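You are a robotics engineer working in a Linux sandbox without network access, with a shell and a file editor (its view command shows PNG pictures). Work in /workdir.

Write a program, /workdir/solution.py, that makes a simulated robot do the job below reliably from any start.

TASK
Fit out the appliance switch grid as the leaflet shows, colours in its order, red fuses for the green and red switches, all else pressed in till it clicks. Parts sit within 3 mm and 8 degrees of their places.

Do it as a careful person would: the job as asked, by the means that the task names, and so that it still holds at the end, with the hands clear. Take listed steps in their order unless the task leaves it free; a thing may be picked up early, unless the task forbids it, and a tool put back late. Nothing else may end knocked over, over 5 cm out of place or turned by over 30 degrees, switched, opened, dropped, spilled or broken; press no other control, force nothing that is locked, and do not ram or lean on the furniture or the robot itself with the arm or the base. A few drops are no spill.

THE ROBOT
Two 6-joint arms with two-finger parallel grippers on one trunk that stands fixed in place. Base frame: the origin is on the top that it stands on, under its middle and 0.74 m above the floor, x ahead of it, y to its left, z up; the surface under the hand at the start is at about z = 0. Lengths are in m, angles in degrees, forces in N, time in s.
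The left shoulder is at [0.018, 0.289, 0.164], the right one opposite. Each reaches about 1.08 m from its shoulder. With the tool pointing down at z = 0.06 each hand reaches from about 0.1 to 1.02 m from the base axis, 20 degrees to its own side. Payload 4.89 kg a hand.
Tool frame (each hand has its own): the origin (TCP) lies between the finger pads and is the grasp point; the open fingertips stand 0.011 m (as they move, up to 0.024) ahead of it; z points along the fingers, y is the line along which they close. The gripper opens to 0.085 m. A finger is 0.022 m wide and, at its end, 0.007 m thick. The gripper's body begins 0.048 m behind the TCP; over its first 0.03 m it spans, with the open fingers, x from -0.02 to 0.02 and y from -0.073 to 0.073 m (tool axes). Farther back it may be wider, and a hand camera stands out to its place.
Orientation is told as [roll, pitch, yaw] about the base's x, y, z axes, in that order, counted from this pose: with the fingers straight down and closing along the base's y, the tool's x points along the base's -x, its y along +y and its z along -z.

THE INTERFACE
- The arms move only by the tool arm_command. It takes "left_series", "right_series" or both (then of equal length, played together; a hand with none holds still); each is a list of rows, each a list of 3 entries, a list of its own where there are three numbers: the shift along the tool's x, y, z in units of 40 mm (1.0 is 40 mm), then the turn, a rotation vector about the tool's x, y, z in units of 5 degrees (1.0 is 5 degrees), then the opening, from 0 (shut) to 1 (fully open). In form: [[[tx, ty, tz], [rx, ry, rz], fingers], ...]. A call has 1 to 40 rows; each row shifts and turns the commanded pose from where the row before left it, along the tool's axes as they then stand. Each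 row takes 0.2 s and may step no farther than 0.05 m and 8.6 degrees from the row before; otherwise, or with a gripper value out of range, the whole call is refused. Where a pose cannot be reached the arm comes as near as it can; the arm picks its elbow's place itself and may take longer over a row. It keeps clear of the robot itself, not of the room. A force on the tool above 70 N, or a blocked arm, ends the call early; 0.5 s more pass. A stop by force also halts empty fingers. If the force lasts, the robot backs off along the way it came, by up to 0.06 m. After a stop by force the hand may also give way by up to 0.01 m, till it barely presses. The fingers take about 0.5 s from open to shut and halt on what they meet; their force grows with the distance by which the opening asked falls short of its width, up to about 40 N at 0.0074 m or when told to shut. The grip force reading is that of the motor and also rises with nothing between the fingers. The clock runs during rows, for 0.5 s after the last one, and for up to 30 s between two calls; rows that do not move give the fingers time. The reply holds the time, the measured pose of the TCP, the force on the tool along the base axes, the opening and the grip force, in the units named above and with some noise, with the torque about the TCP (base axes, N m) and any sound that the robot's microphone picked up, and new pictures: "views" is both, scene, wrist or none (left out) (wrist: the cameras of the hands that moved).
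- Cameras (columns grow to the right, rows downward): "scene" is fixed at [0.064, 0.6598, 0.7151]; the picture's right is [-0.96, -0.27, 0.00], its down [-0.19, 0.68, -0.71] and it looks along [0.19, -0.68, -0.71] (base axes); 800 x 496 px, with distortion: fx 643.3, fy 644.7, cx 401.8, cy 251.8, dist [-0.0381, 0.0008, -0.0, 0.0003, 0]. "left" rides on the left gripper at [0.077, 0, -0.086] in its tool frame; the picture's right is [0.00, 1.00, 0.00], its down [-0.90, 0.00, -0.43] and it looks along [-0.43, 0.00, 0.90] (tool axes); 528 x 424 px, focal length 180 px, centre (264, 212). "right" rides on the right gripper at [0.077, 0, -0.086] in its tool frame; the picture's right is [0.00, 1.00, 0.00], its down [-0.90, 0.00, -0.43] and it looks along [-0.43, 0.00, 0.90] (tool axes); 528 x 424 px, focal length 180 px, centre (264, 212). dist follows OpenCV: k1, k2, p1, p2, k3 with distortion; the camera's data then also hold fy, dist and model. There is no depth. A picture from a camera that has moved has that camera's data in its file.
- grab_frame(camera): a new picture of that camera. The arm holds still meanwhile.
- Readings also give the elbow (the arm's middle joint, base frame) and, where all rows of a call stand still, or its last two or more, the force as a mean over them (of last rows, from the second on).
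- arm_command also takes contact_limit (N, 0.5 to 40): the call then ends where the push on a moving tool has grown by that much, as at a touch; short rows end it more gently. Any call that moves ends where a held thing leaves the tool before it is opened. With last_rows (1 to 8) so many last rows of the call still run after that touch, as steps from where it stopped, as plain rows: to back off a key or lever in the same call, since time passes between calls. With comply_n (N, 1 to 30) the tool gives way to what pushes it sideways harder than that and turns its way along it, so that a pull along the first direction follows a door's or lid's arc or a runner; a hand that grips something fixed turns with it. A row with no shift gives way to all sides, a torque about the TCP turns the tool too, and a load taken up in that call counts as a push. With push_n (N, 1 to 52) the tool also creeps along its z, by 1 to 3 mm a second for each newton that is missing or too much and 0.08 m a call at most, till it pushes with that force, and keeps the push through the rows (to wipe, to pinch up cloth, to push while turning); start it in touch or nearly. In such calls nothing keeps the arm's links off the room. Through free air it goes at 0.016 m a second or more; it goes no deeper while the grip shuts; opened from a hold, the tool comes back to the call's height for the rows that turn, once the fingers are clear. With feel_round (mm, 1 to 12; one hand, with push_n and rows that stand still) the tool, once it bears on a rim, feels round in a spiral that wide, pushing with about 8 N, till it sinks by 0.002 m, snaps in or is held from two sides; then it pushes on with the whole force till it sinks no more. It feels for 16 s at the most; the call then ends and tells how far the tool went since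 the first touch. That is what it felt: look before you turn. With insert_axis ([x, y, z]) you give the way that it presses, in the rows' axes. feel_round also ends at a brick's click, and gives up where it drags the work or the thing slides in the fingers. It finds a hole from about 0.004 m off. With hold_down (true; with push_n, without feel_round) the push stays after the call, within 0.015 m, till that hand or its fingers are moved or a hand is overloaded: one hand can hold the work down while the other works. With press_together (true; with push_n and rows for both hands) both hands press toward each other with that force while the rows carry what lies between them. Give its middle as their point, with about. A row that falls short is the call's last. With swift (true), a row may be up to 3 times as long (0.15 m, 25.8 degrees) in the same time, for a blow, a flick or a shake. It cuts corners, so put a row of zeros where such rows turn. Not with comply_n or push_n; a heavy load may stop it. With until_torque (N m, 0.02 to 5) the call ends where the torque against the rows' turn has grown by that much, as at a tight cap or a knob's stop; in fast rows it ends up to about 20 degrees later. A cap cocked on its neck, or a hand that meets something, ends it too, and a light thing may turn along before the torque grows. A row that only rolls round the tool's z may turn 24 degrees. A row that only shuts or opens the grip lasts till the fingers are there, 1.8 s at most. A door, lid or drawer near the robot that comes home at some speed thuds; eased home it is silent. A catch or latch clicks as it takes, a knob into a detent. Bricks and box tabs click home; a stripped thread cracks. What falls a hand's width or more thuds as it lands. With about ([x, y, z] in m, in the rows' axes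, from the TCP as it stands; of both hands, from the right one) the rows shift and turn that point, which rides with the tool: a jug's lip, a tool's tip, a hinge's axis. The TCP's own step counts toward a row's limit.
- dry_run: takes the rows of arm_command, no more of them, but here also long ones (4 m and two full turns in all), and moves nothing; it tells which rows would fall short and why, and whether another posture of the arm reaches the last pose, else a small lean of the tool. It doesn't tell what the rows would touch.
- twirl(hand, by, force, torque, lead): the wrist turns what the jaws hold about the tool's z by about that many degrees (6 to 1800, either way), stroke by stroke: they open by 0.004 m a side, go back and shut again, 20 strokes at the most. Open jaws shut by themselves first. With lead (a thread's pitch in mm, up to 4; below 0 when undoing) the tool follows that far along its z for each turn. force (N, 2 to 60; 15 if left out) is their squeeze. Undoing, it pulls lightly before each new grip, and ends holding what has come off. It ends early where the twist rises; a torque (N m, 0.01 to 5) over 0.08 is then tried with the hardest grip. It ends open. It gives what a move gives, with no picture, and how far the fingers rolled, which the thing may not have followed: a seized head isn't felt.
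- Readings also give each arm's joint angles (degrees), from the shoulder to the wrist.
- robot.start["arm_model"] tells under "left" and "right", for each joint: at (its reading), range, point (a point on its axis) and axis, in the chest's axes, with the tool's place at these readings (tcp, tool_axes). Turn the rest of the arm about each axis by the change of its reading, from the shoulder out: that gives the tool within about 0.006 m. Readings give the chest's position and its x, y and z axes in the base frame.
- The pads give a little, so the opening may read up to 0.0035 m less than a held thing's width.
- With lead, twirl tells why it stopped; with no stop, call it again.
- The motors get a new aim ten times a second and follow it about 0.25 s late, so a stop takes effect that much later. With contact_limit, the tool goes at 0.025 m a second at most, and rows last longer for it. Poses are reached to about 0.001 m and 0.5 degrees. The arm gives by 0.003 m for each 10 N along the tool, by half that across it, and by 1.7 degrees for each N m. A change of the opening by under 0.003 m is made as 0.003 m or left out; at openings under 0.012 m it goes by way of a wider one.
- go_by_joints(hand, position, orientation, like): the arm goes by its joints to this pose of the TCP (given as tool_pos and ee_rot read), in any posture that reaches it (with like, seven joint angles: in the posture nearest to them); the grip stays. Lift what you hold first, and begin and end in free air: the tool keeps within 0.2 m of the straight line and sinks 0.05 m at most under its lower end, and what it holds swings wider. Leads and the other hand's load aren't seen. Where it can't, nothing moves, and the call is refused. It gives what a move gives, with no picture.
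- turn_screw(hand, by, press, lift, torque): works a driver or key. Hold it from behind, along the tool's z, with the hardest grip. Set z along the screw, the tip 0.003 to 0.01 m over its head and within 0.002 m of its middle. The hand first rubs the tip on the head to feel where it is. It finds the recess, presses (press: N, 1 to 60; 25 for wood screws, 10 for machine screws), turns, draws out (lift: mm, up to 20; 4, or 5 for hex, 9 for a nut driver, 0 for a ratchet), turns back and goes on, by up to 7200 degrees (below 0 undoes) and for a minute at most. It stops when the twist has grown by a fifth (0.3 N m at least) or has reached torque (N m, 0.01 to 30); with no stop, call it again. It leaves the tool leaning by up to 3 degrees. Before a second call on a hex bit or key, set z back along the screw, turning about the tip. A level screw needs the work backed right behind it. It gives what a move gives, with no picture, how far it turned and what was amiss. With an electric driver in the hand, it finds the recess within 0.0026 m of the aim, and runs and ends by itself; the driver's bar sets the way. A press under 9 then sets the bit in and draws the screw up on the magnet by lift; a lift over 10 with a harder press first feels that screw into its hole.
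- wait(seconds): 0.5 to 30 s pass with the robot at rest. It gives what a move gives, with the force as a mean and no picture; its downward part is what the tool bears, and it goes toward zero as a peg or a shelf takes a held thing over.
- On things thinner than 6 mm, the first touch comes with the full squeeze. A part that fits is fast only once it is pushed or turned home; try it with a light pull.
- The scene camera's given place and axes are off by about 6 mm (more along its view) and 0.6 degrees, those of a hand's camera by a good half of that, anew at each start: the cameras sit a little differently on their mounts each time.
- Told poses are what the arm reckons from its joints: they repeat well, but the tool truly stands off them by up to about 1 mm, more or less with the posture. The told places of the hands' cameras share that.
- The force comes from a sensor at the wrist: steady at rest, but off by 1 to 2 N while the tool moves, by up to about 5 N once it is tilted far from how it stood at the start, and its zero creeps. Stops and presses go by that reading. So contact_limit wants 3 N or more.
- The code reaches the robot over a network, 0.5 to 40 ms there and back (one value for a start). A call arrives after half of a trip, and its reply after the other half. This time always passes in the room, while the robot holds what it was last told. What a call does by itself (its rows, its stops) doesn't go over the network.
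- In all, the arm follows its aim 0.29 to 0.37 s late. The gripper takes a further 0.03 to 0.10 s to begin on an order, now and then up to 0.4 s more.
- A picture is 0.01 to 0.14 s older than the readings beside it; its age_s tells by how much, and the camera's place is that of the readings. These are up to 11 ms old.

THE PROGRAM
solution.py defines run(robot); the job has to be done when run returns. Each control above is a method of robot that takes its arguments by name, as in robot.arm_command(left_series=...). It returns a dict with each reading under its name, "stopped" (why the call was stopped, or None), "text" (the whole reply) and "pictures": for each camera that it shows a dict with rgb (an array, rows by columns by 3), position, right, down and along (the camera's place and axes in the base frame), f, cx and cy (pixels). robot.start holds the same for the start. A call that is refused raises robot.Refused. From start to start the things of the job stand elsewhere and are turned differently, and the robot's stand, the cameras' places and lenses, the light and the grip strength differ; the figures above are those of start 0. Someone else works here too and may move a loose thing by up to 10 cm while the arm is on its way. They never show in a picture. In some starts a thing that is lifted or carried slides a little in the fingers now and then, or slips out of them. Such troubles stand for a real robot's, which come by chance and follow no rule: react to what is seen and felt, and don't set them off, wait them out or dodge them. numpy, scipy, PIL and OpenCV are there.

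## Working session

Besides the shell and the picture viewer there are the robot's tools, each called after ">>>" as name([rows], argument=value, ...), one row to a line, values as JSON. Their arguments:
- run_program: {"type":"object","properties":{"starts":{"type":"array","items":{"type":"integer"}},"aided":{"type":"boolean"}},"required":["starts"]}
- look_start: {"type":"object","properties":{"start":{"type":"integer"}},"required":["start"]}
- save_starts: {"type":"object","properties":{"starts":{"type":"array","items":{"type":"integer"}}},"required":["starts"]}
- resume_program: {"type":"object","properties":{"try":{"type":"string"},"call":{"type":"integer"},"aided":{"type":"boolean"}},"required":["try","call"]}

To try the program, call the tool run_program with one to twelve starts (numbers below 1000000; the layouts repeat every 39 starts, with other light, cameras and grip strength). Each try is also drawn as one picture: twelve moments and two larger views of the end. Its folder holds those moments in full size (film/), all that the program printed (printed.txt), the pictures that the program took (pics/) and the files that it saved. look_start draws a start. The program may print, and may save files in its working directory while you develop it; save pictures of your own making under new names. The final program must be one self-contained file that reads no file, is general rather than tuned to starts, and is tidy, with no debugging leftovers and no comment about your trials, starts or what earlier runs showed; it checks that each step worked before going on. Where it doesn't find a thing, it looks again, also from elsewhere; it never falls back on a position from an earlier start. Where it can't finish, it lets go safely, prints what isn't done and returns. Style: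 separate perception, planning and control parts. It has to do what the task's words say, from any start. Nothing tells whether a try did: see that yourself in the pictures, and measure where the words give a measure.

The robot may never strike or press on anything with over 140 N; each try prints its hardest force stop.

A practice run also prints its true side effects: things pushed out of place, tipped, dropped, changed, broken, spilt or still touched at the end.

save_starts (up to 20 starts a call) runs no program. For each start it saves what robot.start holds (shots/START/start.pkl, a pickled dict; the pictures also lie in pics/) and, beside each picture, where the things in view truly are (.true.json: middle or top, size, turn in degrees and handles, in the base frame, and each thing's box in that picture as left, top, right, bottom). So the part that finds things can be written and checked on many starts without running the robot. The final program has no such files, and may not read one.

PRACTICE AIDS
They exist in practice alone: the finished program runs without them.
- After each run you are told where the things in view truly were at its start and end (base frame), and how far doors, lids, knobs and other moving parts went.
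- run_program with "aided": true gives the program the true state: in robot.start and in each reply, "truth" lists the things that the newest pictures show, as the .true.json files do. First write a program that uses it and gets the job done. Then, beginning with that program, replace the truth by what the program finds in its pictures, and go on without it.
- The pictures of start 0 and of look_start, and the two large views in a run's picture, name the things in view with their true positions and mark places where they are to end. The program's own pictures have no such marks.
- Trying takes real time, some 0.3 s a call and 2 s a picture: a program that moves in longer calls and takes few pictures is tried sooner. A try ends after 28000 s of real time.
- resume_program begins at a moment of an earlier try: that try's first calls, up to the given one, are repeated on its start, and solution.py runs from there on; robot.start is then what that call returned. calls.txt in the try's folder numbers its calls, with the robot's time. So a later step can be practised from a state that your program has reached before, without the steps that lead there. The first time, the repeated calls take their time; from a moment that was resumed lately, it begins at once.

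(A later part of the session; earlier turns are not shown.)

```bash
cd /workdir && ls && wc -l src/*.py && cat build.sh && cat src/e_h_parts.py
```

```text
__pycache__
build.sh
dev
pics
runs
shots
solution.py
src
src_bak_020
start0
view
   101 src/a_head.py
   109 src/b_robot.py
    98 src/c_solids.py
    90 src/c_z_kit.py
   183 src/c_zz_kinds.py
   119 src/d_view.py
   182 src/e_fit.py
    86 src/e_g_scene.py
   222 src/e_h_parts.py
   204 src/e_i_world.py
   135 src/f_space.py
    91 src/g_a_looks.py
   248 src/g_b_grips.py
   201 src/h_control.py
    86 src/i_scout.py
   205 src/j_skills.py
   103 src/k_job.py
  2463 total
#!/bin/sh
cd /workdir; python - "$@" <<'P'
import glob,sys
parts=[open(f).read().strip('\n') for f in sorted(glob.glob('src/*.py'))+sys.argv[1:]]
open('solution.py','w').write('\n\n\n'.join(parts)+'\n')
P
python -m py_compile solution.py
# ----------------------------------------------------------------------------
# Perception: the loose parts
# ----------------------------------------------------------------------------

LOOSE = np.array([4 * MM] * 3 + [15.0] * 3)
SNUG = np.array([0.3 * MM] * 3 + [0.7] * 3)
SLIDING = np.array([1.5 * MM, 0, 3 * MM, 0, 6.0, 0])
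RANGE_ERROR = 3 * MM
CONVINCING, DOUBTFUL, FAINT = 0.36, 0.26, 0.18


class Surroundings:
    """What is known to be there: it bears the parts, and may hide them."""
    STEP, CORNER = 2 * MM, np.array([-0.2, -1.0])

    def __init__(self, solids):
        self.solids = solids
        heights = np.zeros((1000, 600), np.float32)
        for solid in sorted(solids, key=lambda solid: solid.rims[..., 2].max()):
            outline = np.int32(16 * (solid.rims.reshape(-1, 3)[:, :2] - self.CORNER) / self.STEP)
            top = BOARD_TOP * MM if solid.material == HOLE else solid.rims[..., 2].max()
            cv2.fillConvexPoly(heights, cv2.convexHull(outline), float(top), shift=4)
        self.heights = cv2.erode(heights, np.ones((3, 3)))

    def floor(self, points):
        return sample(self.heights, (points[..., :2] - self.CORNER) / self.STEP)

    def dropped(self, kind, rotations, places):
        """The heights at which the part comes to rest, for each rotation at each of its places."""
        skins = np.float32(kind.skin @ np.swapaxes(rotations, 1, 2))
        return np.array([(self.floor(own[:, None] + skin) - skin[:, 2]).max(axis=1)
                         for own, skin in zip(np.float32(places), skins)])

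    def cover(self, spot):
        near = [solid for solid in self.solids if np.all(solid.rims.min(axis=(0, 1)) < spot + 0.13)
                and np.all(solid.rims.max(axis=(0, 1)) > spot - 0.13)]
        return Shape(near or self.solids[:1], 1.0)


def best_views(views, spot, size, cover, count):
    """The views that show a spot largest and whole, from unlike directions."""
    around = spot + size * grid([-1, 0, 1], [-1, 0, 1], [0]).reshape(-1, 3)
    rays = np.array([spot - view.eye for view in views])
    shown = [(view.sees(around) & (cover.cast(view.eye[None], around - view.eye)[0] > 0.9)).mean() for view in views]
    merits, chosen = np.square(shown) * np.clip(-unit(rays)[:, 2], 0, 0.7) / dot(rays, rays), []
    while len(chosen) < count and merits.max() > 0.5:
        best = merits.argmax()
        chosen.append(views[best])
        merits = merits * np.clip(np.linalg.norm(unit(rays) - unit(rays[best]), axis=1) / 0.6, 0.4, 1)
        merits[best] = 0
    return chosen


def fullest_colour(views, points):
    """The colour that the views show at these points, with most weight on where it is fullest."""
    logs = np.log(np.vstack([view.colours(points) + 8 for view in views]))
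    return np.exp(np.average(logs, axis=0, weights=logs.var(axis=1) + 1e-9)) - 8


def hollowness(kind, views, poses):
    """For each pose: above zero if the part's hole looks darker than its rim, below zero if it does not."""
    evidence, seen = np.zeros((2, len(poses)))
    for hole in (solid.rims[0] for solid in kind.solids if solid.material == HOLE):
        middle = hole.mean(axis=0)
        rings = [apply(poses, middle + scale * (hole - middle)) for scale in (0.3, 1.45)]
        for view in views:
            facing = dot(unit(view.eye - rings[0][:, 0]), poses[:, :3, 2]) * np.sign(middle[2])
            weights = np.maximum(facing, 0) ** 2 * view.sees(rings[1]).all(axis=1)
            inner, rim = (np.percentile(view.colours(ring).mean(axis=2), 40, axis=1) + 8 for ring in rings)
            evidence += weights * np.clip(np.log(rim / inner) - 0.25, -0.25, 0.5)
            seen += weights
    return evidence / np.maximum(seen, 0.6)


def polish(kind, views, poses, cover, hold=firmness(LOOSE), expected=None, favour=0.0):
    """Fits the part from each of these poses, with some favour for the first.

    Returns the best fit and the share of it that the views bear out."""
    poses = refine(kind.shape, views, poses, hold, cover=cover, expected=expected)
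    found, due = support(kind.shape, views, poses, cover)
    shares = found / (0.8 * due + 0.2 * due.max() + 10) / (0.7 if kind.slim else 1)
    best = (shares + 0.3 * hollowness(kind, views, poses) + favour * (np.arange(len(poses)) == 0)).argmax()
    return poses[best], shares[best]


def has_colour(kind, views, T):
    """Whether the part at this pose is not of another colour than its kind."""
    if kind.material not in kind.family:
        return True
    colour = fullest_colour(views, apply(T, kind.mark + np.outer([-2.5, 0, 2.5], MM * Z)))
    return kind.family[likeness(colour, list(kind.family)).argmax()] == kind.material


def locate(kind, views, spot, reach, around):
    """The best pose, however the part may lie, with its mark within reach of a spot; and its share."""
    cover = around.cover(spot)
    views = best_views(views, spot, 0.7 * kind.radius, cover, 6)
    if not views:
        return pose(spot), 0.0
    step = np.clip(kind.radius / 8, 2 * MM, 4 * MM)
    offsets = grid(*[np.arange(-round(reach / step), round(reach / step) + 1) * step] * 2, [0.0]).reshape(-1, 3)
    places = spot + offsets[np.linalg.norm(offsets, axis=1) < reach + step / 2] - (kind.rotations @ kind.mark)[:, None]
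    places[..., 2] = around.dropped(kind, kind.rotations, places)
    scores = sweep(kind.rough, views[:3], kind.rotations, places, step / (3 * MM))
    turns = np.argsort(-scores.max(axis=1))[:12]
    starts = pose(places[turns, scores[turns].argmax(axis=1)], kind.rotations[turns])
    T, share = polish(kind, views, polish(kind, views, starts, cover)[0] @ FLIPS, cover)
    return settled(kind, T, around), share * has_colour(kind, views, T)


def confirm(kind, views, poses, around, freedom, by_colour=False):
    """The part's pose near the best of these expected ones, and its share."""
    spot = poses[0, :3, 3]
    cover = around.cover(spot)
    views = best_views(views, spot, 0.7 * kind.radius, cover, 6)
    if not views:
        return poses[0], 0.0
    T, share = polish(kind, views, poses, cover, firmness(freedom))
    return settled(kind, T, around), share * (not by_colour or has_colour(kind, views, T))


def settled(kind, T, around):
    """The pose of a round part, whose tilt is hard to see, as it would rest if it is nearly upright or flat."""
    axis = T[:3, 2]
    level = Z * np.sign(axis[2]) if abs(axis[2]) > 0.7 else unit(axis * (1, 1, 0))
    if not kind.solids[0].round or axis @ level < math.cos(math.radians(10)):
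        return T
    T = pose(T[:3, 3], Rotation.from_rotvec(np.cross(axis, level)).as_matrix() @ T[:3, :3])
    rise = around.dropped(kind, T[None, :3, :3], T[None, None, :3, 3])[0, 0] - T[2, 3]
    return shifted(T, rise * Z) if abs(rise) < 3 * MM else T


def fit_held(kind, view, expected, tool, fingers, doubt):
    """The pose of a part between the fingers of this tool, and its share.

    It is taken to be within doubt of the expected pose, unless the view shows clearly that it has slid."""
    views, cover, axes = [view.bared()], Shape(fingers, 1.0), tool[:3, :3]
    blur = np.append(unit(expected[:3, 3] - view.eye), np.zeros(3)) * RANGE_ERROR

    def fitted(starts, freedom):
        """The fit, its share, and the pose that is left once the view's error of range is taken out."""
        spread = np.linalg.inv(firmness(freedom, axes))
        hold = np.linalg.inv(spread + np.outer(blur, blur))
        T, share = polish(kind, views, starts, cover, hold, expected, favour=0.03)
        return T, share, nudged(expected, spread @ hold @ pose_errors(T, expected))

    slides = np.arange(-10, 11, 1.5) * MM
    offsets = grid(slides, [0.0], slides).reshape(-1, 3)
    rotations = np.array([turn(axes[:, 1], angle) @ expected[:3, :3] for angle in range(-32, 33, 8)])
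    places = expected[:3, 3] + offsets @ axes.T
    scores = sweep(kind.shape, views, rotations, places, 1.0)
    scores -= np.abs(scores).max() * 10 * np.linalg.norm(offsets, axis=1)
    turns = np.argsort(-scores.max(axis=1))[:4]
    starts = np.vstack([expected[None], pose(places[scores[turns].argmax(axis=1)], rotations[turns])])
    stayed, slid = fitted(starts[:1], doubt), fitted(starts, doubt + SLIDING)
    T, share, held = slid if slid[1] > (1.2 + 0.02 * difference(slid[0], expected)[1]) * stayed[1] + 0.03 else stayed
    flipped = polish(kind, views, T @ FLIPS, cover, firmness(SNUG), favour=0.07)[0]
    return most_like(most_like(held @ FLIPS, flipped) @ kind.handling.symmetries, expected), share


def corner_layer(view, blur):
    """High where clear edges of unlike directions lie close together."""
    edges = edge_layer(view, 0)
    edges = edges * np.linalg.norm(edges, axis=2, keepdims=True) ** 2
    return blurred(np.linalg.norm(edges, axis=2), blur) - np.linalg.norm(blurred(edges, blur), axis=2)


def promise_map(kind, views, places, around):
    """For a grid of places, how much the views show the kind's telling material there, with corners about it."""
    core = kind.half.min()
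    heights = np.linspace(core, kind.half[2] + kind.mark[2], 3)[:, None, None] + around.floor(places)
    points, sums = places + heights[..., None] * Z, np.zeros((3, *heights.shape))
    for view in views:
        rays = points - view.eye
        weights = view.sees(points) * (unit(rays)[..., 2] < -0.6) * (0.04 / dot(rays, rays)) ** 2
        seen = points[weights > 0]
        corners = sample(corner_layer(view, 5 + 4 * (core > 10 * MM)), view.project(seen))
        cues = [likeness(view.colours(seen), kind.material), np.sqrt(np.abs(corners)), np.ones(len(seen))]
        sums[:, weights > 0] += weights[weights > 0] * cues
    tone, corners = (np.array([blurred(level, core / (7 * MM)) for level in total / (sums[2] + 0.02)])
                     for total in sums[:2])
    best = (tone ** 2 * corners).max(axis=0)
    return best * np.where(best == ndimage.maximum_filter(best, 5), 1, 0.4)


def footprint(skin, T, points, margin):
    """Whether points lie within the outline of a thing with this skin, as seen from above."""
    outline = cv2.convexHull(np.float32(apply(T, skin)[:, :2]))[:, 0]
    outward = unit(np.roll(outline, -1, axis=0) - outline) @ [[0, -1], [1, 0]]
    return (points[..., :2] @ outward.T - dot(outline, outward)).max(axis=-1) < margin


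def search(kind, count, views, places, allowed, around, hints, credit):
    """The poses of up to so many parts of a kind: near the hinted stacks of poses, or at allowed places of a grid.

    credit: gives what a find's share counts for."""
    promise, finds = promise_map(kind, views, places, around) * allowed, {}

    def note(T, share):
        if share > DOUBTFUL and allowed.flat[np.linalg.norm((places - T[:3, 3])[..., :2], axis=-1).argmin()]:
            share = credit(T, share)
            rivals = [key for key, other in finds.items() if footprint(kind.skin, other, T[:3, 3], kind.half.min() / 2)]
            if share > max([DOUBTFUL] + rivals):
                for rival in rivals:
                    del finds[rival]
                finds[share] = T
                promise[footprint(kind.skin, T, places, 2 * MM) & (share > CONVINCING)] = 0

    for poses in hints:
        note(*confirm(kind, views, poses, around, LOOSE, by_colour=True))
        note(*locate(kind, views, apply(poses[0], kind.mark), kind.reach, around))
    for _ in range(10 + 3 * count):
        if promise.max() < 0.002 or sum(share > CONVINCING for share in finds) >= count:
            break
        spot = places[np.unravel_index(promise.argmax(), promise.shape)]
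        promise[np.linalg.norm(places - spot, axis=-1) < 0.9 * kind.reach] = 0
        T, share = locate(kind, views, spot + (around.floor(spot) + kind.half[2]) * Z, kind.reach, around)
        if share > FAINT and np.linalg.norm((apply(T, kind.mark) - spot)[:2]) > 0.7 * kind.reach:
            T, share = max((T, share), locate(kind, views, apply(T, kind.mark), kind.reach, around),
                           key=lambda find: find[1])
        note(T, share)
    return [finds[share] for share in sorted(finds, reverse=True)[:count]]
```

```bash
cd /workdir && cat dev/t41.py && cat dev/t10.py
```

```text
from t10 import *
from rv import load_run,world_of
def maps(kind, views, places, around):
    core = kind.half.min()
    heights = np.linspace(core, kind.half[2] + kind.mark[2], 3)[:, None, None] + around.floor(places)
    points, sums = places + heights[..., None] * Z, np.zeros((5, *heights.shape))
    for view in views:
        rays = points - view.eye
        weights = view.sees(points) * (unit(rays)[..., 2] < -0.6) * (0.04 / dot(rays, rays)) ** 2
        seen = points[weights > 0]
        corners = sample(corner_layer(view, 5 + 4 * (core > 10 * MM)), view.project(seen))
        l=likeness(view.colours(seen), kind.material)
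        sums[:, weights > 0] += weights[weights > 0] * [l, np.sqrt(np.abs(corners)), np.ones(len(seen)),l/np.sqrt(weights[weights>0]),1/np.sqrt(weights[weights>0])]
    f=lambda a:np.array([blurred(level, core / (7 * MM)) for level in a])
    return f(sums[0]/(sums[2]+.02)),f(sums[1]/(sums[2]+.02)),f(sums[3]/(sums[4]+.1))
VAR={'now':lambda t,c,u:t**2*c,'lin':lambda t,c,u:t*c,'fl':lambda t,c,u:(t+.3)**2*c,'u':lambda t,c,u:u**2*c,'ulin':lambda t,c,u:u*c,'uc2':lambda t,c,u:u*c*c}
for s in sys.argv[1:]:
    if '_' in s: V,D=load_run(s); W,K=world_of(V,D); V=V[:43]
    else: W,V,order=make_world(int(s))
    if s=='79': W._take_in(HOLDER,pose((.153,.234,.013),turn(Y,90)))
    places=grid(*(np.arange(a,b,3*MM) for a,b in zip(*W.region())),[0.0])[:,:,0]; allp=W.loose; txt=s
    for kind in (HOLDER,CAP):
        W.loose=[p for p in allp if search_rank(p.kind)<search_rank(kind) or p.kind.homes]; own=[p for p in allp if p.kind is kind]
        M=maps(kind,V[10:],places,W.around()); ok=W.open_places(kind,places); txt+=' |'
        for n,f in VAR.items():
            b=f(*M).max(0); pr=b*np.where(b==ndimage.maximum_filter(b,5),1,.4)*ok; left=list(own)
            for k in range(1,100):
                spot=places[np.unravel_index(pr.argmax(),pr.shape)]; pr[np.linalg.norm(places-spot,axis=-1)<.9*kind.reach]=0
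                for p in left:
                    if np.linalg.norm((p.pose[:3,3]-spot)[:2])<kind.reach*1.2: left.remove(p); pr[footprint(kind.skin,p.pose,places,2*MM)]=0; break
                if not left: break
            txt+=f' {n}{k}'
    print(txt,flush=True)
from lib import *
def make_world(s,fresh=False):
    V,B,L=survey_data(s); f=f'/workdir/dev/world{s}.pkl'
    W=World(B,L,None); order=read_order(V,L); W.expect([x for st in leaflet_steps(order) for x in st])
    if fresh or not os.path.exists(f):
        W.cloth=find_cloth(V); W.update(V[10:],*W.region(),False)
        pickle.dump((W.cloth,[(p.kind.name,p.pose) for p in W.loose]),open(f,'wb'))
    else:
        W.cloth,P=pickle.load(open(f,'rb')); K={p.kind.name:p.kind for p in W.lost}
        for n,T in P: W._take_in(K[n],T)
    return W,V,order
if __name__=='__main__':
  for s in [int(a) for a in sys.argv[1:] if a.isdigit()]:
    t=time.time(); W,V,order=make_world(s,True); T=truths.load(s%39); txt=''
    for p in W.loose:
        U,k=p.pose,p.kind; e=min(T,key=lambda t:np.linalg.norm(t['centre']-U[:3,3])); d=np.linalg.norm(e['centre']-U[:3,3])*1000; tilt=np.degrees(np.arccos(U[2,2]))
        same=e['name'].split()[-1]==k.name.split()[-1] and e['name'].split()[0]==k.name.split()[0]
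        dt=abs(tilt-e.get('tilt',0)); dt=min(dt,180-dt) if 'fuse'==k.name[-4:] or k is PLATE else dt
        if d<25 and not(d<2.5 and same and dt<4): txt+=f' {k.name}(!{d:.0f},{tilt:.0f}/{e.get("tilt")})'
    print(s,order,f'{time.time()-t:.0f}s','lost',[p.kind.name for p in W.lost],txt,flush=True)
```

```bash
cd /workdir && cat src/a_head.py src/b_robot.py src/c_solids.py src/c_z_kit.py
```

```text
import contextlib
import copy
import functools
import itertools
import math
from dataclasses import dataclass, field, replace

import cv2
import numpy as np
from scipy import ndimage
from scipy.linalg import block_diag
from scipy.sparse import csr_matrix
from scipy.sparse.csgraph import dijkstra
from scipy.spatial.distance import cdist
from scipy.spatial.transform import Rotation

# ----------------------------------------------------------------------------
# Geometry: poses are 4 x 4 matrices, lengths are metres, angles are degrees
# ----------------------------------------------------------------------------

MM = 0.001
X, Y, Z = np.eye(3)
TOOL_DOWN = np.diag([-1.0, 1.0, -1.0])


def pose(position=(0, 0, 0), rotation=np.eye(3)):
    """One pose, or a stack of them if positions or rotations are stacked."""
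    stack = np.broadcast_shapes(np.shape(position)[:-1], np.shape(rotation)[:-2])
    result = np.tile(np.eye(4), stack + (1, 1))
    result[..., :3, 3], result[..., :3, :3] = position, rotation
    return result


def turn(axis, degrees):
    return Rotation.from_rotvec(np.asarray(axis, float) * math.radians(degrees)).as_matrix()


def inverse(T):
    return np.linalg.inv(T)


def apply(T, points):
    """Points moved by one pose, or by each of a stack of poses."""
    place = T[..., None, :3, 3] if T.ndim > 2 else T[:3, 3]
    return np.asarray(points) @ np.swapaxes(T[..., :3, :3], -1, -2) + place


def shifted(T, offset):
    result = T.copy()
    result[..., :3, 3] += offset
    return result


def dot(a, b):
    return (a * b).sum(axis=-1)


def unit(v):
    return v / np.maximum(np.linalg.norm(v, axis=-1, keepdims=True), 1e-12)


def yaw_of(T):
    return math.degrees(math.atan2(T[1, 0], T[0, 0]))


def levelled(T):
    """The nearest pose of something that stands flat on the table."""
    return pose((T[0, 3], T[1, 3], 0), turn(Z, yaw_of(T)))


def difference(A, B):
    """Distance and angle between two poses."""
    cosine = (np.trace(A[:3, :3].T @ B[:3, :3]) - 1) / 2
    return np.linalg.norm(A[:3, 3] - B[:3, 3]), math.degrees(math.acos(np.clip(cosine, -1, 1)))


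def near(A, B, distance, angle):
    return bool(np.all(np.less(difference(A, B), (distance, angle))))


def most_like(poses, T):
    """Of a stack of poses, the one that is turned most like T."""
    return poses[(poses[:, :3, :3] * T[:3, :3]).sum(axis=(1, 2)).argmax()]


def blend(A, B, count):
    """Poses on the straight way from A to B, without A and with B."""
    spin = Rotation.from_matrix(B[:3, :3] @ A[:3, :3].T).as_rotvec()
    share = np.arange(1, count + 1)[:, None] / count
    return pose(A[:3, 3] + share * (B[:3, 3] - A[:3, 3]), Rotation.from_rotvec(share * spin).as_matrix() @ A[:3, :3])


def grid(*spans):
    """All points of a grid; each span is a list of values."""
    return np.stack(np.meshgrid(*spans, indexing="ij"), axis=-1)


def tool_axes(yaw=0.0, pitch=0.0, roll=0.0):
    return turn(Z, yaw) @ turn(Y, pitch) @ turn(X, roll) @ TOOL_DOWN


# ----------------------------------------------------------------------------
# The robot's build: kinematics, and balls that fill out its links and hands
# ----------------------------------------------------------------------------

SIDES = ("left", "right")
MIRROR = {"left": np.array([1.0, 1.0, 1.0]), "right": np.array([1.0, -1.0, 1.0])}
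SHOULDER = np.array([0.06, 0.42, 0.164])
UPPER_ARM, FOREARM, WRIST_OFFSET, WRIST_LINK, TOOL_LENGTH = 0.425, 0.392, 0.134, 0.1, 0.242
JOINT_RANGE = np.array([[-70, 85], [-88, 100], [12, 161], [-60, 265], [18, 162], [-170, 170]])
PARKED = np.array([45.0, -40.0, 90.0, 50.0, 90.0, 0.0])
FULL_GAP = 0.085
CAMERA_PLACE = np.array([0.077, 0.0, -0.086])
CAMERA_MOUNT = pose(CAMERA_PLACE, turn(Y, -25.5) @ turn(Z, 90))

# Per link: its radius and the number of balls along it.
LINK_BALLS = ((0.075, 2), (0.06, 3), (0.06, 4), (0.05, 11), (0.06, 4),
              (0.042, 12), (0.042, 5), (0.042, 5), (0.042, 6))
LINK_OF_BALL = np.repeat(np.arange(len(LINK_BALLS)), [count for _, count in LINK_BALLS])
LINK_RADII = np.array([radius for radius, _ in LINK_BALLS])[LINK_OF_BALL]
PEDESTAL, UPPER_LINK, FOREARM_LINK, FLANGE = 0, 3, 5, 8
MAST = np.array([(x, y, 0.03, 0.04) for x in (-0.02, 0.015) for y in (-0.02, 0.02)]
                + [(-0.045 - 0.25 * rise, 0, 0.05 + rise, 0.025) for rise in np.linspace(0, 0.8, 25)])


def fingertip(gap):
    """How far the fingertips stand ahead of the TCP at this opening."""
    return math.sqrt(0.0571 ** 2 - (gap / 2 - 0.005) ** 2) - 0.032


def forward(side, joints):
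    """Tool poses and the centres of the link balls for rows of joint angles."""
    q1, q2, q3, q4, q5, q6 = np.radians(np.atleast_2d(joints).T)[..., None]
    out = np.cos(q1) * X - np.sin(q1) * Y
    across = np.cross(out, Z)
    shoulder = SHOULDER + 0 * out
    elbow = shoulder + UPPER_ARM * (np.sin(q2) * out + np.cos(q2) * Z)
    wrist1 = elbow + FOREARM * (np.sin(q2 + q3) * out + np.cos(q2 + q3) * Z)
    wrist2 = wrist1 + WRIST_OFFSET * across
    link = np.cos(q2 + q3 - q4) * out - np.sin(q2 + q3 - q4) * Z
    wrist3 = wrist2 + WRIST_LINK * link
    ahead = np.sin(q5) * np.cross(link, across) + np.cos(q5) * across
    x_axis = np.sin(q6) * np.cross(ahead, link) - np.cos(q6) * link
    flip = MIRROR[side]
    tools = np.tile(np.eye(4), (len(out), 1, 1))
    tools[:, :3, 0], tools[:, :3, 2] = x_axis * flip, ahead * flip
    tools[:, :3, 1] = np.cross(tools[:, :3, 2], tools[:, :3, 0])
    tools[:, :3, 3] = (wrist3 + TOOL_LENGTH * ahead) * flip
    ends = ((shoulder - 0.13 * Z, shoulder - 0.1 * Z), (shoulder - 0.06 * Z, shoulder + 0.02 * Z),
            (shoulder + 0.04 * across, shoulder + 0.16 * across),
            (shoulder + 0.138 * across, elbow + 0.138 * across), (elbow + 0.02 * across, elbow + 0.16 * across),
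            (elbow + 0.007 * across, wrist1 + 0.007 * across), (wrist1 - 0.013 * across, wrist2),
            (wrist2 - 0.028 * link, wrist3), (wrist3 - 0.028 * ahead, wrist3 + 0.14 * ahead))
    balls = [np.linspace(a, b, count, axis=1) for (a, b), (_, count) in zip(ends, LINK_BALLS)]
    return tools, np.concatenate(balls, axis=1) * flip


def joints_for(side, tools):
    """Joint angles for tool poses, with the elbow up; NaN where there are none."""
    tools = np.reshape(tools, (-1, 4, 4))
    x_axis, ahead, place = (tools[:, :3, column] * MIRROR[side] for column in (0, 2, 3))
    wrist = place - TOOL_LENGTH * ahead - SHOULDER
    radius = np.hypot(wrist[:, 0], wrist[:, 1])
    with np.errstate(invalid="ignore"):
        q1 = np.arctan2(-wrist[:, 1], wrist[:, 0]) - np.arcsin(WRIST_OFFSET / radius)
        out = np.outer(np.cos(q1), X) - np.outer(np.sin(q1), Y)
        q5 = np.arccos(dot(ahead, np.cross(out, Z)))
        slope = np.arctan2(-dot(ahead, out), -ahead[:, 2])
        link = np.cos(slope)[:, None] * out - np.outer(np.sin(slope), Z)
        reach, height = dot(wrist - WRIST_LINK * link, out), wrist[:, 2] - WRIST_LINK * link[:, 2]
        q3 = np.arccos((reach ** 2 + height ** 2 - UPPER_ARM ** 2 - FOREARM ** 2) / (2 * UPPER_ARM * FOREARM))
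    q2 = np.arctan2(reach, height) - np.arctan2(FOREARM * np.sin(q3), UPPER_ARM + FOREARM * np.cos(q3))
    q6 = np.arctan2(dot(x_axis, np.cross(ahead, link)), -dot(x_axis, link))
    return np.degrees(np.stack([q1, q2, q3, q2 + q3 - slope, q5, q6], axis=1))


def comfortable(joints):
    """Whether postures keep off the joints' limits and off the singular postures."""
    _, q2, q3, q4, _, _ = np.radians(joints.T)
    reach = UPPER_ARM * np.sin(q2) + FOREARM * np.sin(q2 + q3) + WRIST_LINK * np.cos(q2 + q3 - q4)
    return np.all((joints > JOINT_RANGE[:, 0]) & (joints < JOINT_RANGE[:, 1]), axis=1) & (reach > 0.07)


@functools.lru_cache(maxsize=None)
def hand_balls(gap_mm):
    """Rows of x, y, z and radius in the tool's frame; the last two are the camera and its stalk."""
    inner, tip = gap_mm / 2, fingertip(gap_mm * MM) / MM
    crank = math.asin((42.5 - inner) / 57.1) - 0.12
    knuckle, heel = (inner + 7.5, tip - 44.5), (inner + 25.5, tip - 51)
    driver = (30.6 + 31.7 * math.cos(crank), -83.5 + 31.7 * math.sin(crank))
    half = [(x, inner + y, tip - 1, 1.0) for x in (-10, 10) for y in (1, 6)]
    for back, radius, count in ((3.5, 3.5, 4), (8.5, 3.8, 4), (14, 4.4, 4), (20, 5.2, 3), (27, 6, 3), (34, 7, 2)):
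        half += [(x, inner + radius, tip - back, radius) for x in np.linspace(radius - 11, 11 - radius, count)]
    for start, end, width, count in ((knuckle, heel, 7, 2), (heel, driver, 7, 2), (driver, (30, -83), 7, 2),
                                     (knuckle, (13, -77), 13, 3)):
        for y, z in np.linspace(start, end, 5):
            half += [(x, y, z, 7.5) for x in np.linspace(-width, width, count)]
    half += [(0, 18, -70, 20), (14, 18, -88, 22), (-14, 18, -88, 22), (-40, 7, -94, 15), (-40, 7, -114, 15)]
    middle = [(-8, 0, -66, 19), (8, 0, -66, 19), (52, 0, -108, 16), (82, 0, -96, 23)]
    return np.vstack([half, np.array(half) * (1, -1, 1, 1), middle]) * MM


def other_side(side):
    return SIDES[side == "left"]


def placed(T, balls):
    return np.column_stack([apply(T, balls[:, :3]), balls[:, 3]])


# ----------------------------------------------------------------------------
# Shapes: things are put together from convex solids, measured in millimetres
# ----------------------------------------------------------------------------

GROUND, DARK, HOLE, WHITE, METAL, WOOD, BRASS, SLEEVE, BROWN, BLUE, GREEN, YELLOW, RED = range(13)
COLOUR_NAMES = {BLUE: "blue", GREEN: "green", YELLOW: "yellow", RED: "red", BROWN: "brown"}


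@dataclass
class Solid:
    """What lies between two polygons. A round solid has no edges between its sides."""
    rims: np.ndarray
    material: int
    round: bool = False

    def moved(self, T):
        return Solid(apply(T, self.rims), self.material, self.round)

    def planes(self):
        """Outward normal and offset of each side, of the bottom and of the top."""
        lower, upper = self.rims
        sides = unit(np.cross(np.roll(lower, -1, axis=0) - lower, upper - lower))
        up = unit(np.cross(lower[1] - lower[0], lower[2] - lower[1]))
        normals = np.vstack([sides, -up, up])
        return np.column_stack([normals, -dot(normals, np.vstack([lower, lower[0], upper[0]]))])

    def edges(self):
        """The ends of each edge, the two faces that meet there, and whether they meet smoothly."""
        count = len(self.rims[0])
        for side in range(count):
            yield self.rims[:, side], (side, (side - 1) % count), self.round
            for level in (0, 1):
                yield self.rims[level, [side, (side + 1) % count]], (side, count + level), False


def loft(lower, upper, heights, material, round=False):
    rims = [np.column_stack([outline, np.full(len(outline), z)]) for outline, z in zip((lower, upper), heights)]
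    return Solid(np.array(rims) * MM, material, round)


def block(xs, ys, zs, material, chamfer=0.0):
    """A block from ranges; a single number is a width about zero. The chamfer narrows its foot."""
    (x0, x1), (y0, y1) = (sorted(span) if np.ndim(span) else (-span / 2, span / 2) for span in (xs, ys))
    upper = np.array([(x0, y0), (x1, y0), (x1, y1), (x0, y1)], float)
    return loft(upper - chamfer * np.sign(upper - upper.mean(axis=0)), upper, zs, material)


def cylinder(diameter, zs, material, sides=16):
    angles = np.linspace(0, 2 * math.pi, sides, endpoint=False)
    outline = np.column_stack([np.cos(angles), np.sin(angles)]) * diameter / (1 + math.cos(math.pi / sides))
    return loft(outline, outline, zs, material, round=True)


def moved(solids, T):
    return [solid.moved(T) for solid in solids]


def bounds(solids):
    """The pose and the half sizes of the upright block that holds the solids."""
    corners = np.vstack([solid.rims.reshape(-1, 3) for solid in solids])
    return pose((corners.min(axis=0) + corners.max(axis=0)) / 2), np.ptp(corners, axis=0) / 2


class Shape:
    """Solids made ready for casting rays, with points spread along their edges."""

    def __init__(self, solids, spacing=2.5 * MM):
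        self.solids = solids
        planes = [solid.planes() for solid in solids]
        counts = [len(own) for own in planes]
        self.planes, self.first_plane = np.float32(np.vstack(planes)), np.cumsum([0] + counts[:-1])
        for index, (solid, own) in enumerate(zip(solids, planes)):
            own[:-2 * solid.round] = index + 2
        materials = np.repeat([solid.material for solid in solids], counts)
        surfaces = np.column_stack([np.round(np.vstack(planes), 5) + 0.0, materials])
        self.surfaces = np.append(np.unique(surfaces, axis=0, return_inverse=True)[1], -1)
        self.materials = np.append(materials, GROUND)
        samples = []
        for solid, first in zip(solids, self.first_plane):
            for (start, end), faces, smooth in solid.edges():
                count = math.ceil(np.linalg.norm(end - start) / spacing)
                step = (end - start) / count
                samples += [(start + (k + 0.5) * step, step, first + faces, smooth) for k in range(count)]
        self.points, self.steps, self.faces, self.smooth = map(np.array, zip(*samples))

    def cast(self, origins, rays):
        """How many ray lengths away the shape is met, and on which plane; -1 where it is missed."""
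        origins, rays = np.float32(origins).T, np.float32(rays).T
        depth, plane = np.full(rays.shape[1], np.inf, np.float32), np.full(rays.shape[1], -1)
        for first, planes in zip(self.first_plane, np.split(self.planes, self.first_plane[1:])):
            slopes = planes[:, :3] @ rays + np.float32(1e-12)
            crossings = (planes[:, :3] @ origins + planes[:, 3:]) / -slopes
            beyond = np.copysign(np.float32(np.inf), slopes)
            entries = np.minimum(crossings, -beyond)
            entry, leave = entries.max(axis=0), np.maximum(crossings, -beyond).min(axis=0)
            hit = np.flatnonzero((entry > 0) & (entry <= leave) & (entry < depth))
            depth[hit], plane[hit] = entry[hit], first + entries[:, hit].argmax(axis=0)
        return depth, plane
# ----------------------------------------------------------------------------
# The kit. Each part is modelled about its middle, turned as it sits in the box
# ----------------------------------------------------------------------------

SIGNS = (-1, 1)
COLUMNS = (42, 14, -14, -42)
SWITCH_ROW, FUSE_ROW = -48, 48
RACK_HOLES = (-125, -167, -209, -251)
BOARD_TOP, DECK, RIM = 12, 48, 51


def lowered(solids, by):
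    return moved(solids, pose(-by * MM * Z))


def module_solids(head):
    body = [block(32, 23.2, (0, 3), DARK, chamfer=1.5), block(32, 23.2, (3, 24), DARK)]
    return body + [block(40, 26, (24, 26.8), head), block(30, 21.6, (26.8, 38), head)]


def switch_solids(colour):
    roof = np.array([(-12, 38), (12, 38), (12, 42.4), (0, 44), (-12, 42.4)])
    rocker = loft(roof, roof, (-8.7, 8.7), colour).moved(pose(rotation=turn(X, 90)))
    return lowered(module_solids(WHITE) + [rocker], 22)


def holder_solids():
    screws = [cylinder(5.5, (-16.2, 16.2), BRASS, 6).moved(pose((0, side * 5 * MM, 11 * MM), turn(Y, 90)))
              for side in SIGNS]
    return lowered(module_solids(DARK) + screws + [cylinder(7.8, (38, 38.1), HOLE, 10)], 19)


def plate_solids():
    borders = [73] + [column + side * 11.5 for column in COLUMNS for side in (1, -1)] + [-73]
    return ([block(58.2, span, (-5, 5), WHITE) for span in zip(borders[::2], borders[1::2])]
            + [block((side * 15.5, side * 29.1), 146, (-5, 5), WHITE) for side in SIGNS])


def fuse_solids():
    return [cylinder(6.3, (-6, 6), SLEEVE, 10)] + [cylinder(6.3, span, METAL, 10) for span in ((-12.4, -6), (6, 12.4))]


def cap_solids():
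    return [cylinder(15.8, (-8.7, 8.7), DARK), cylinder(8, (-8.8, -8.7), HOLE, 10)]


def strip_solids(colours):
    solids = [block(14, 112, (-5, 13), WHITE), block(7, 90, (-13, -5), WHITE)]
    for column, colour in zip(COLUMNS, colours):
        span = (column - 12, column + 12)
        solids += [block((-6.1, -0.5), span, (13, 13.1), colour), block((-7.1, -7), span, (5.2, 12.1), colour)]
    return solids


def box_solids():
    """The box, about the point on the table under its middle."""
    solids = [block(156, 146, (BOARD_TOP, DECK), METAL), block(42.7, 146, (DECK, RIM), METAL),
              block(10, 92, (RIM, RIM + 0.1), HOLE), block((-16, -9), (47, 63), (RIM, RIM + 0.1), RED)]
    for side in SIGNS:
        solids += [block(156, (side * 69.5, side * 73), (DECK, RIM), METAL),
                   block((side * 74.5, side * 78), 146, (DECK, RIM), METAL)]
    return solids + [block((row - 16.7, row + 16.7), (column - 12.2, column + 12.2), (DECK, DECK + 0.1), HOLE)
                     for row in (SWITCH_ROW, FUSE_ROW) for column in COLUMNS]


def board_solids():
    """The board that holds the box: the fuse rack, corner stops, the strip's cradle and the plates' battens."""
    solids = [block((-90, 170), 560, (0, BOARD_TOP), WOOD), block((-65, -35), (-266, -110), (BOARD_TOP, 22), WOOD)]
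    for a, b in itertools.product(SIGNS, SIGNS):
        solids += [block((a * 79, a * 87), (b * 44, b * 81.5), (BOARD_TOP, 26), WOOD),
                   block((a * 49, a * 79), (b * 73.5, b * 81.5), (BOARD_TOP, 26), WOOD),
                   block((130 + a * 5, 130 + a * 13), (b * 23, b * 37), (BOARD_TOP, 21), WOOD),
                   block((98, 142), (a * 200 + b * 59, a * 200 + b * 67), (BOARD_TOP, 19), WOOD)]
    return solids + [block((-53.5, -46.5), (y - 3.5, y + 3.5), (22, 22.1), HOLE) for y in RACK_HOLES]


CARD = pose(MM * Z, turn(Y, -62))
CARD_SIZE = (300, 420)


def leaflet_solids():
    """The leaflet's card, about the middle of its foot, leaning away along x."""
    return moved([block((0, CARD_SIZE[0]), CARD_SIZE[1], (-1, 0), WHITE)], CARD)


def finger_solids(gap):
    """The last part of both fingers, in the tool's frame."""
    inner, tip = gap / MM / 2, fingertip(gap) / MM
    return [block(22, (side * inner, side * (inner + thick)), (tip - 50, tip - back), DARK)
            for side in SIGNS for thick, back in ((7, 0), (12, 18))]
```

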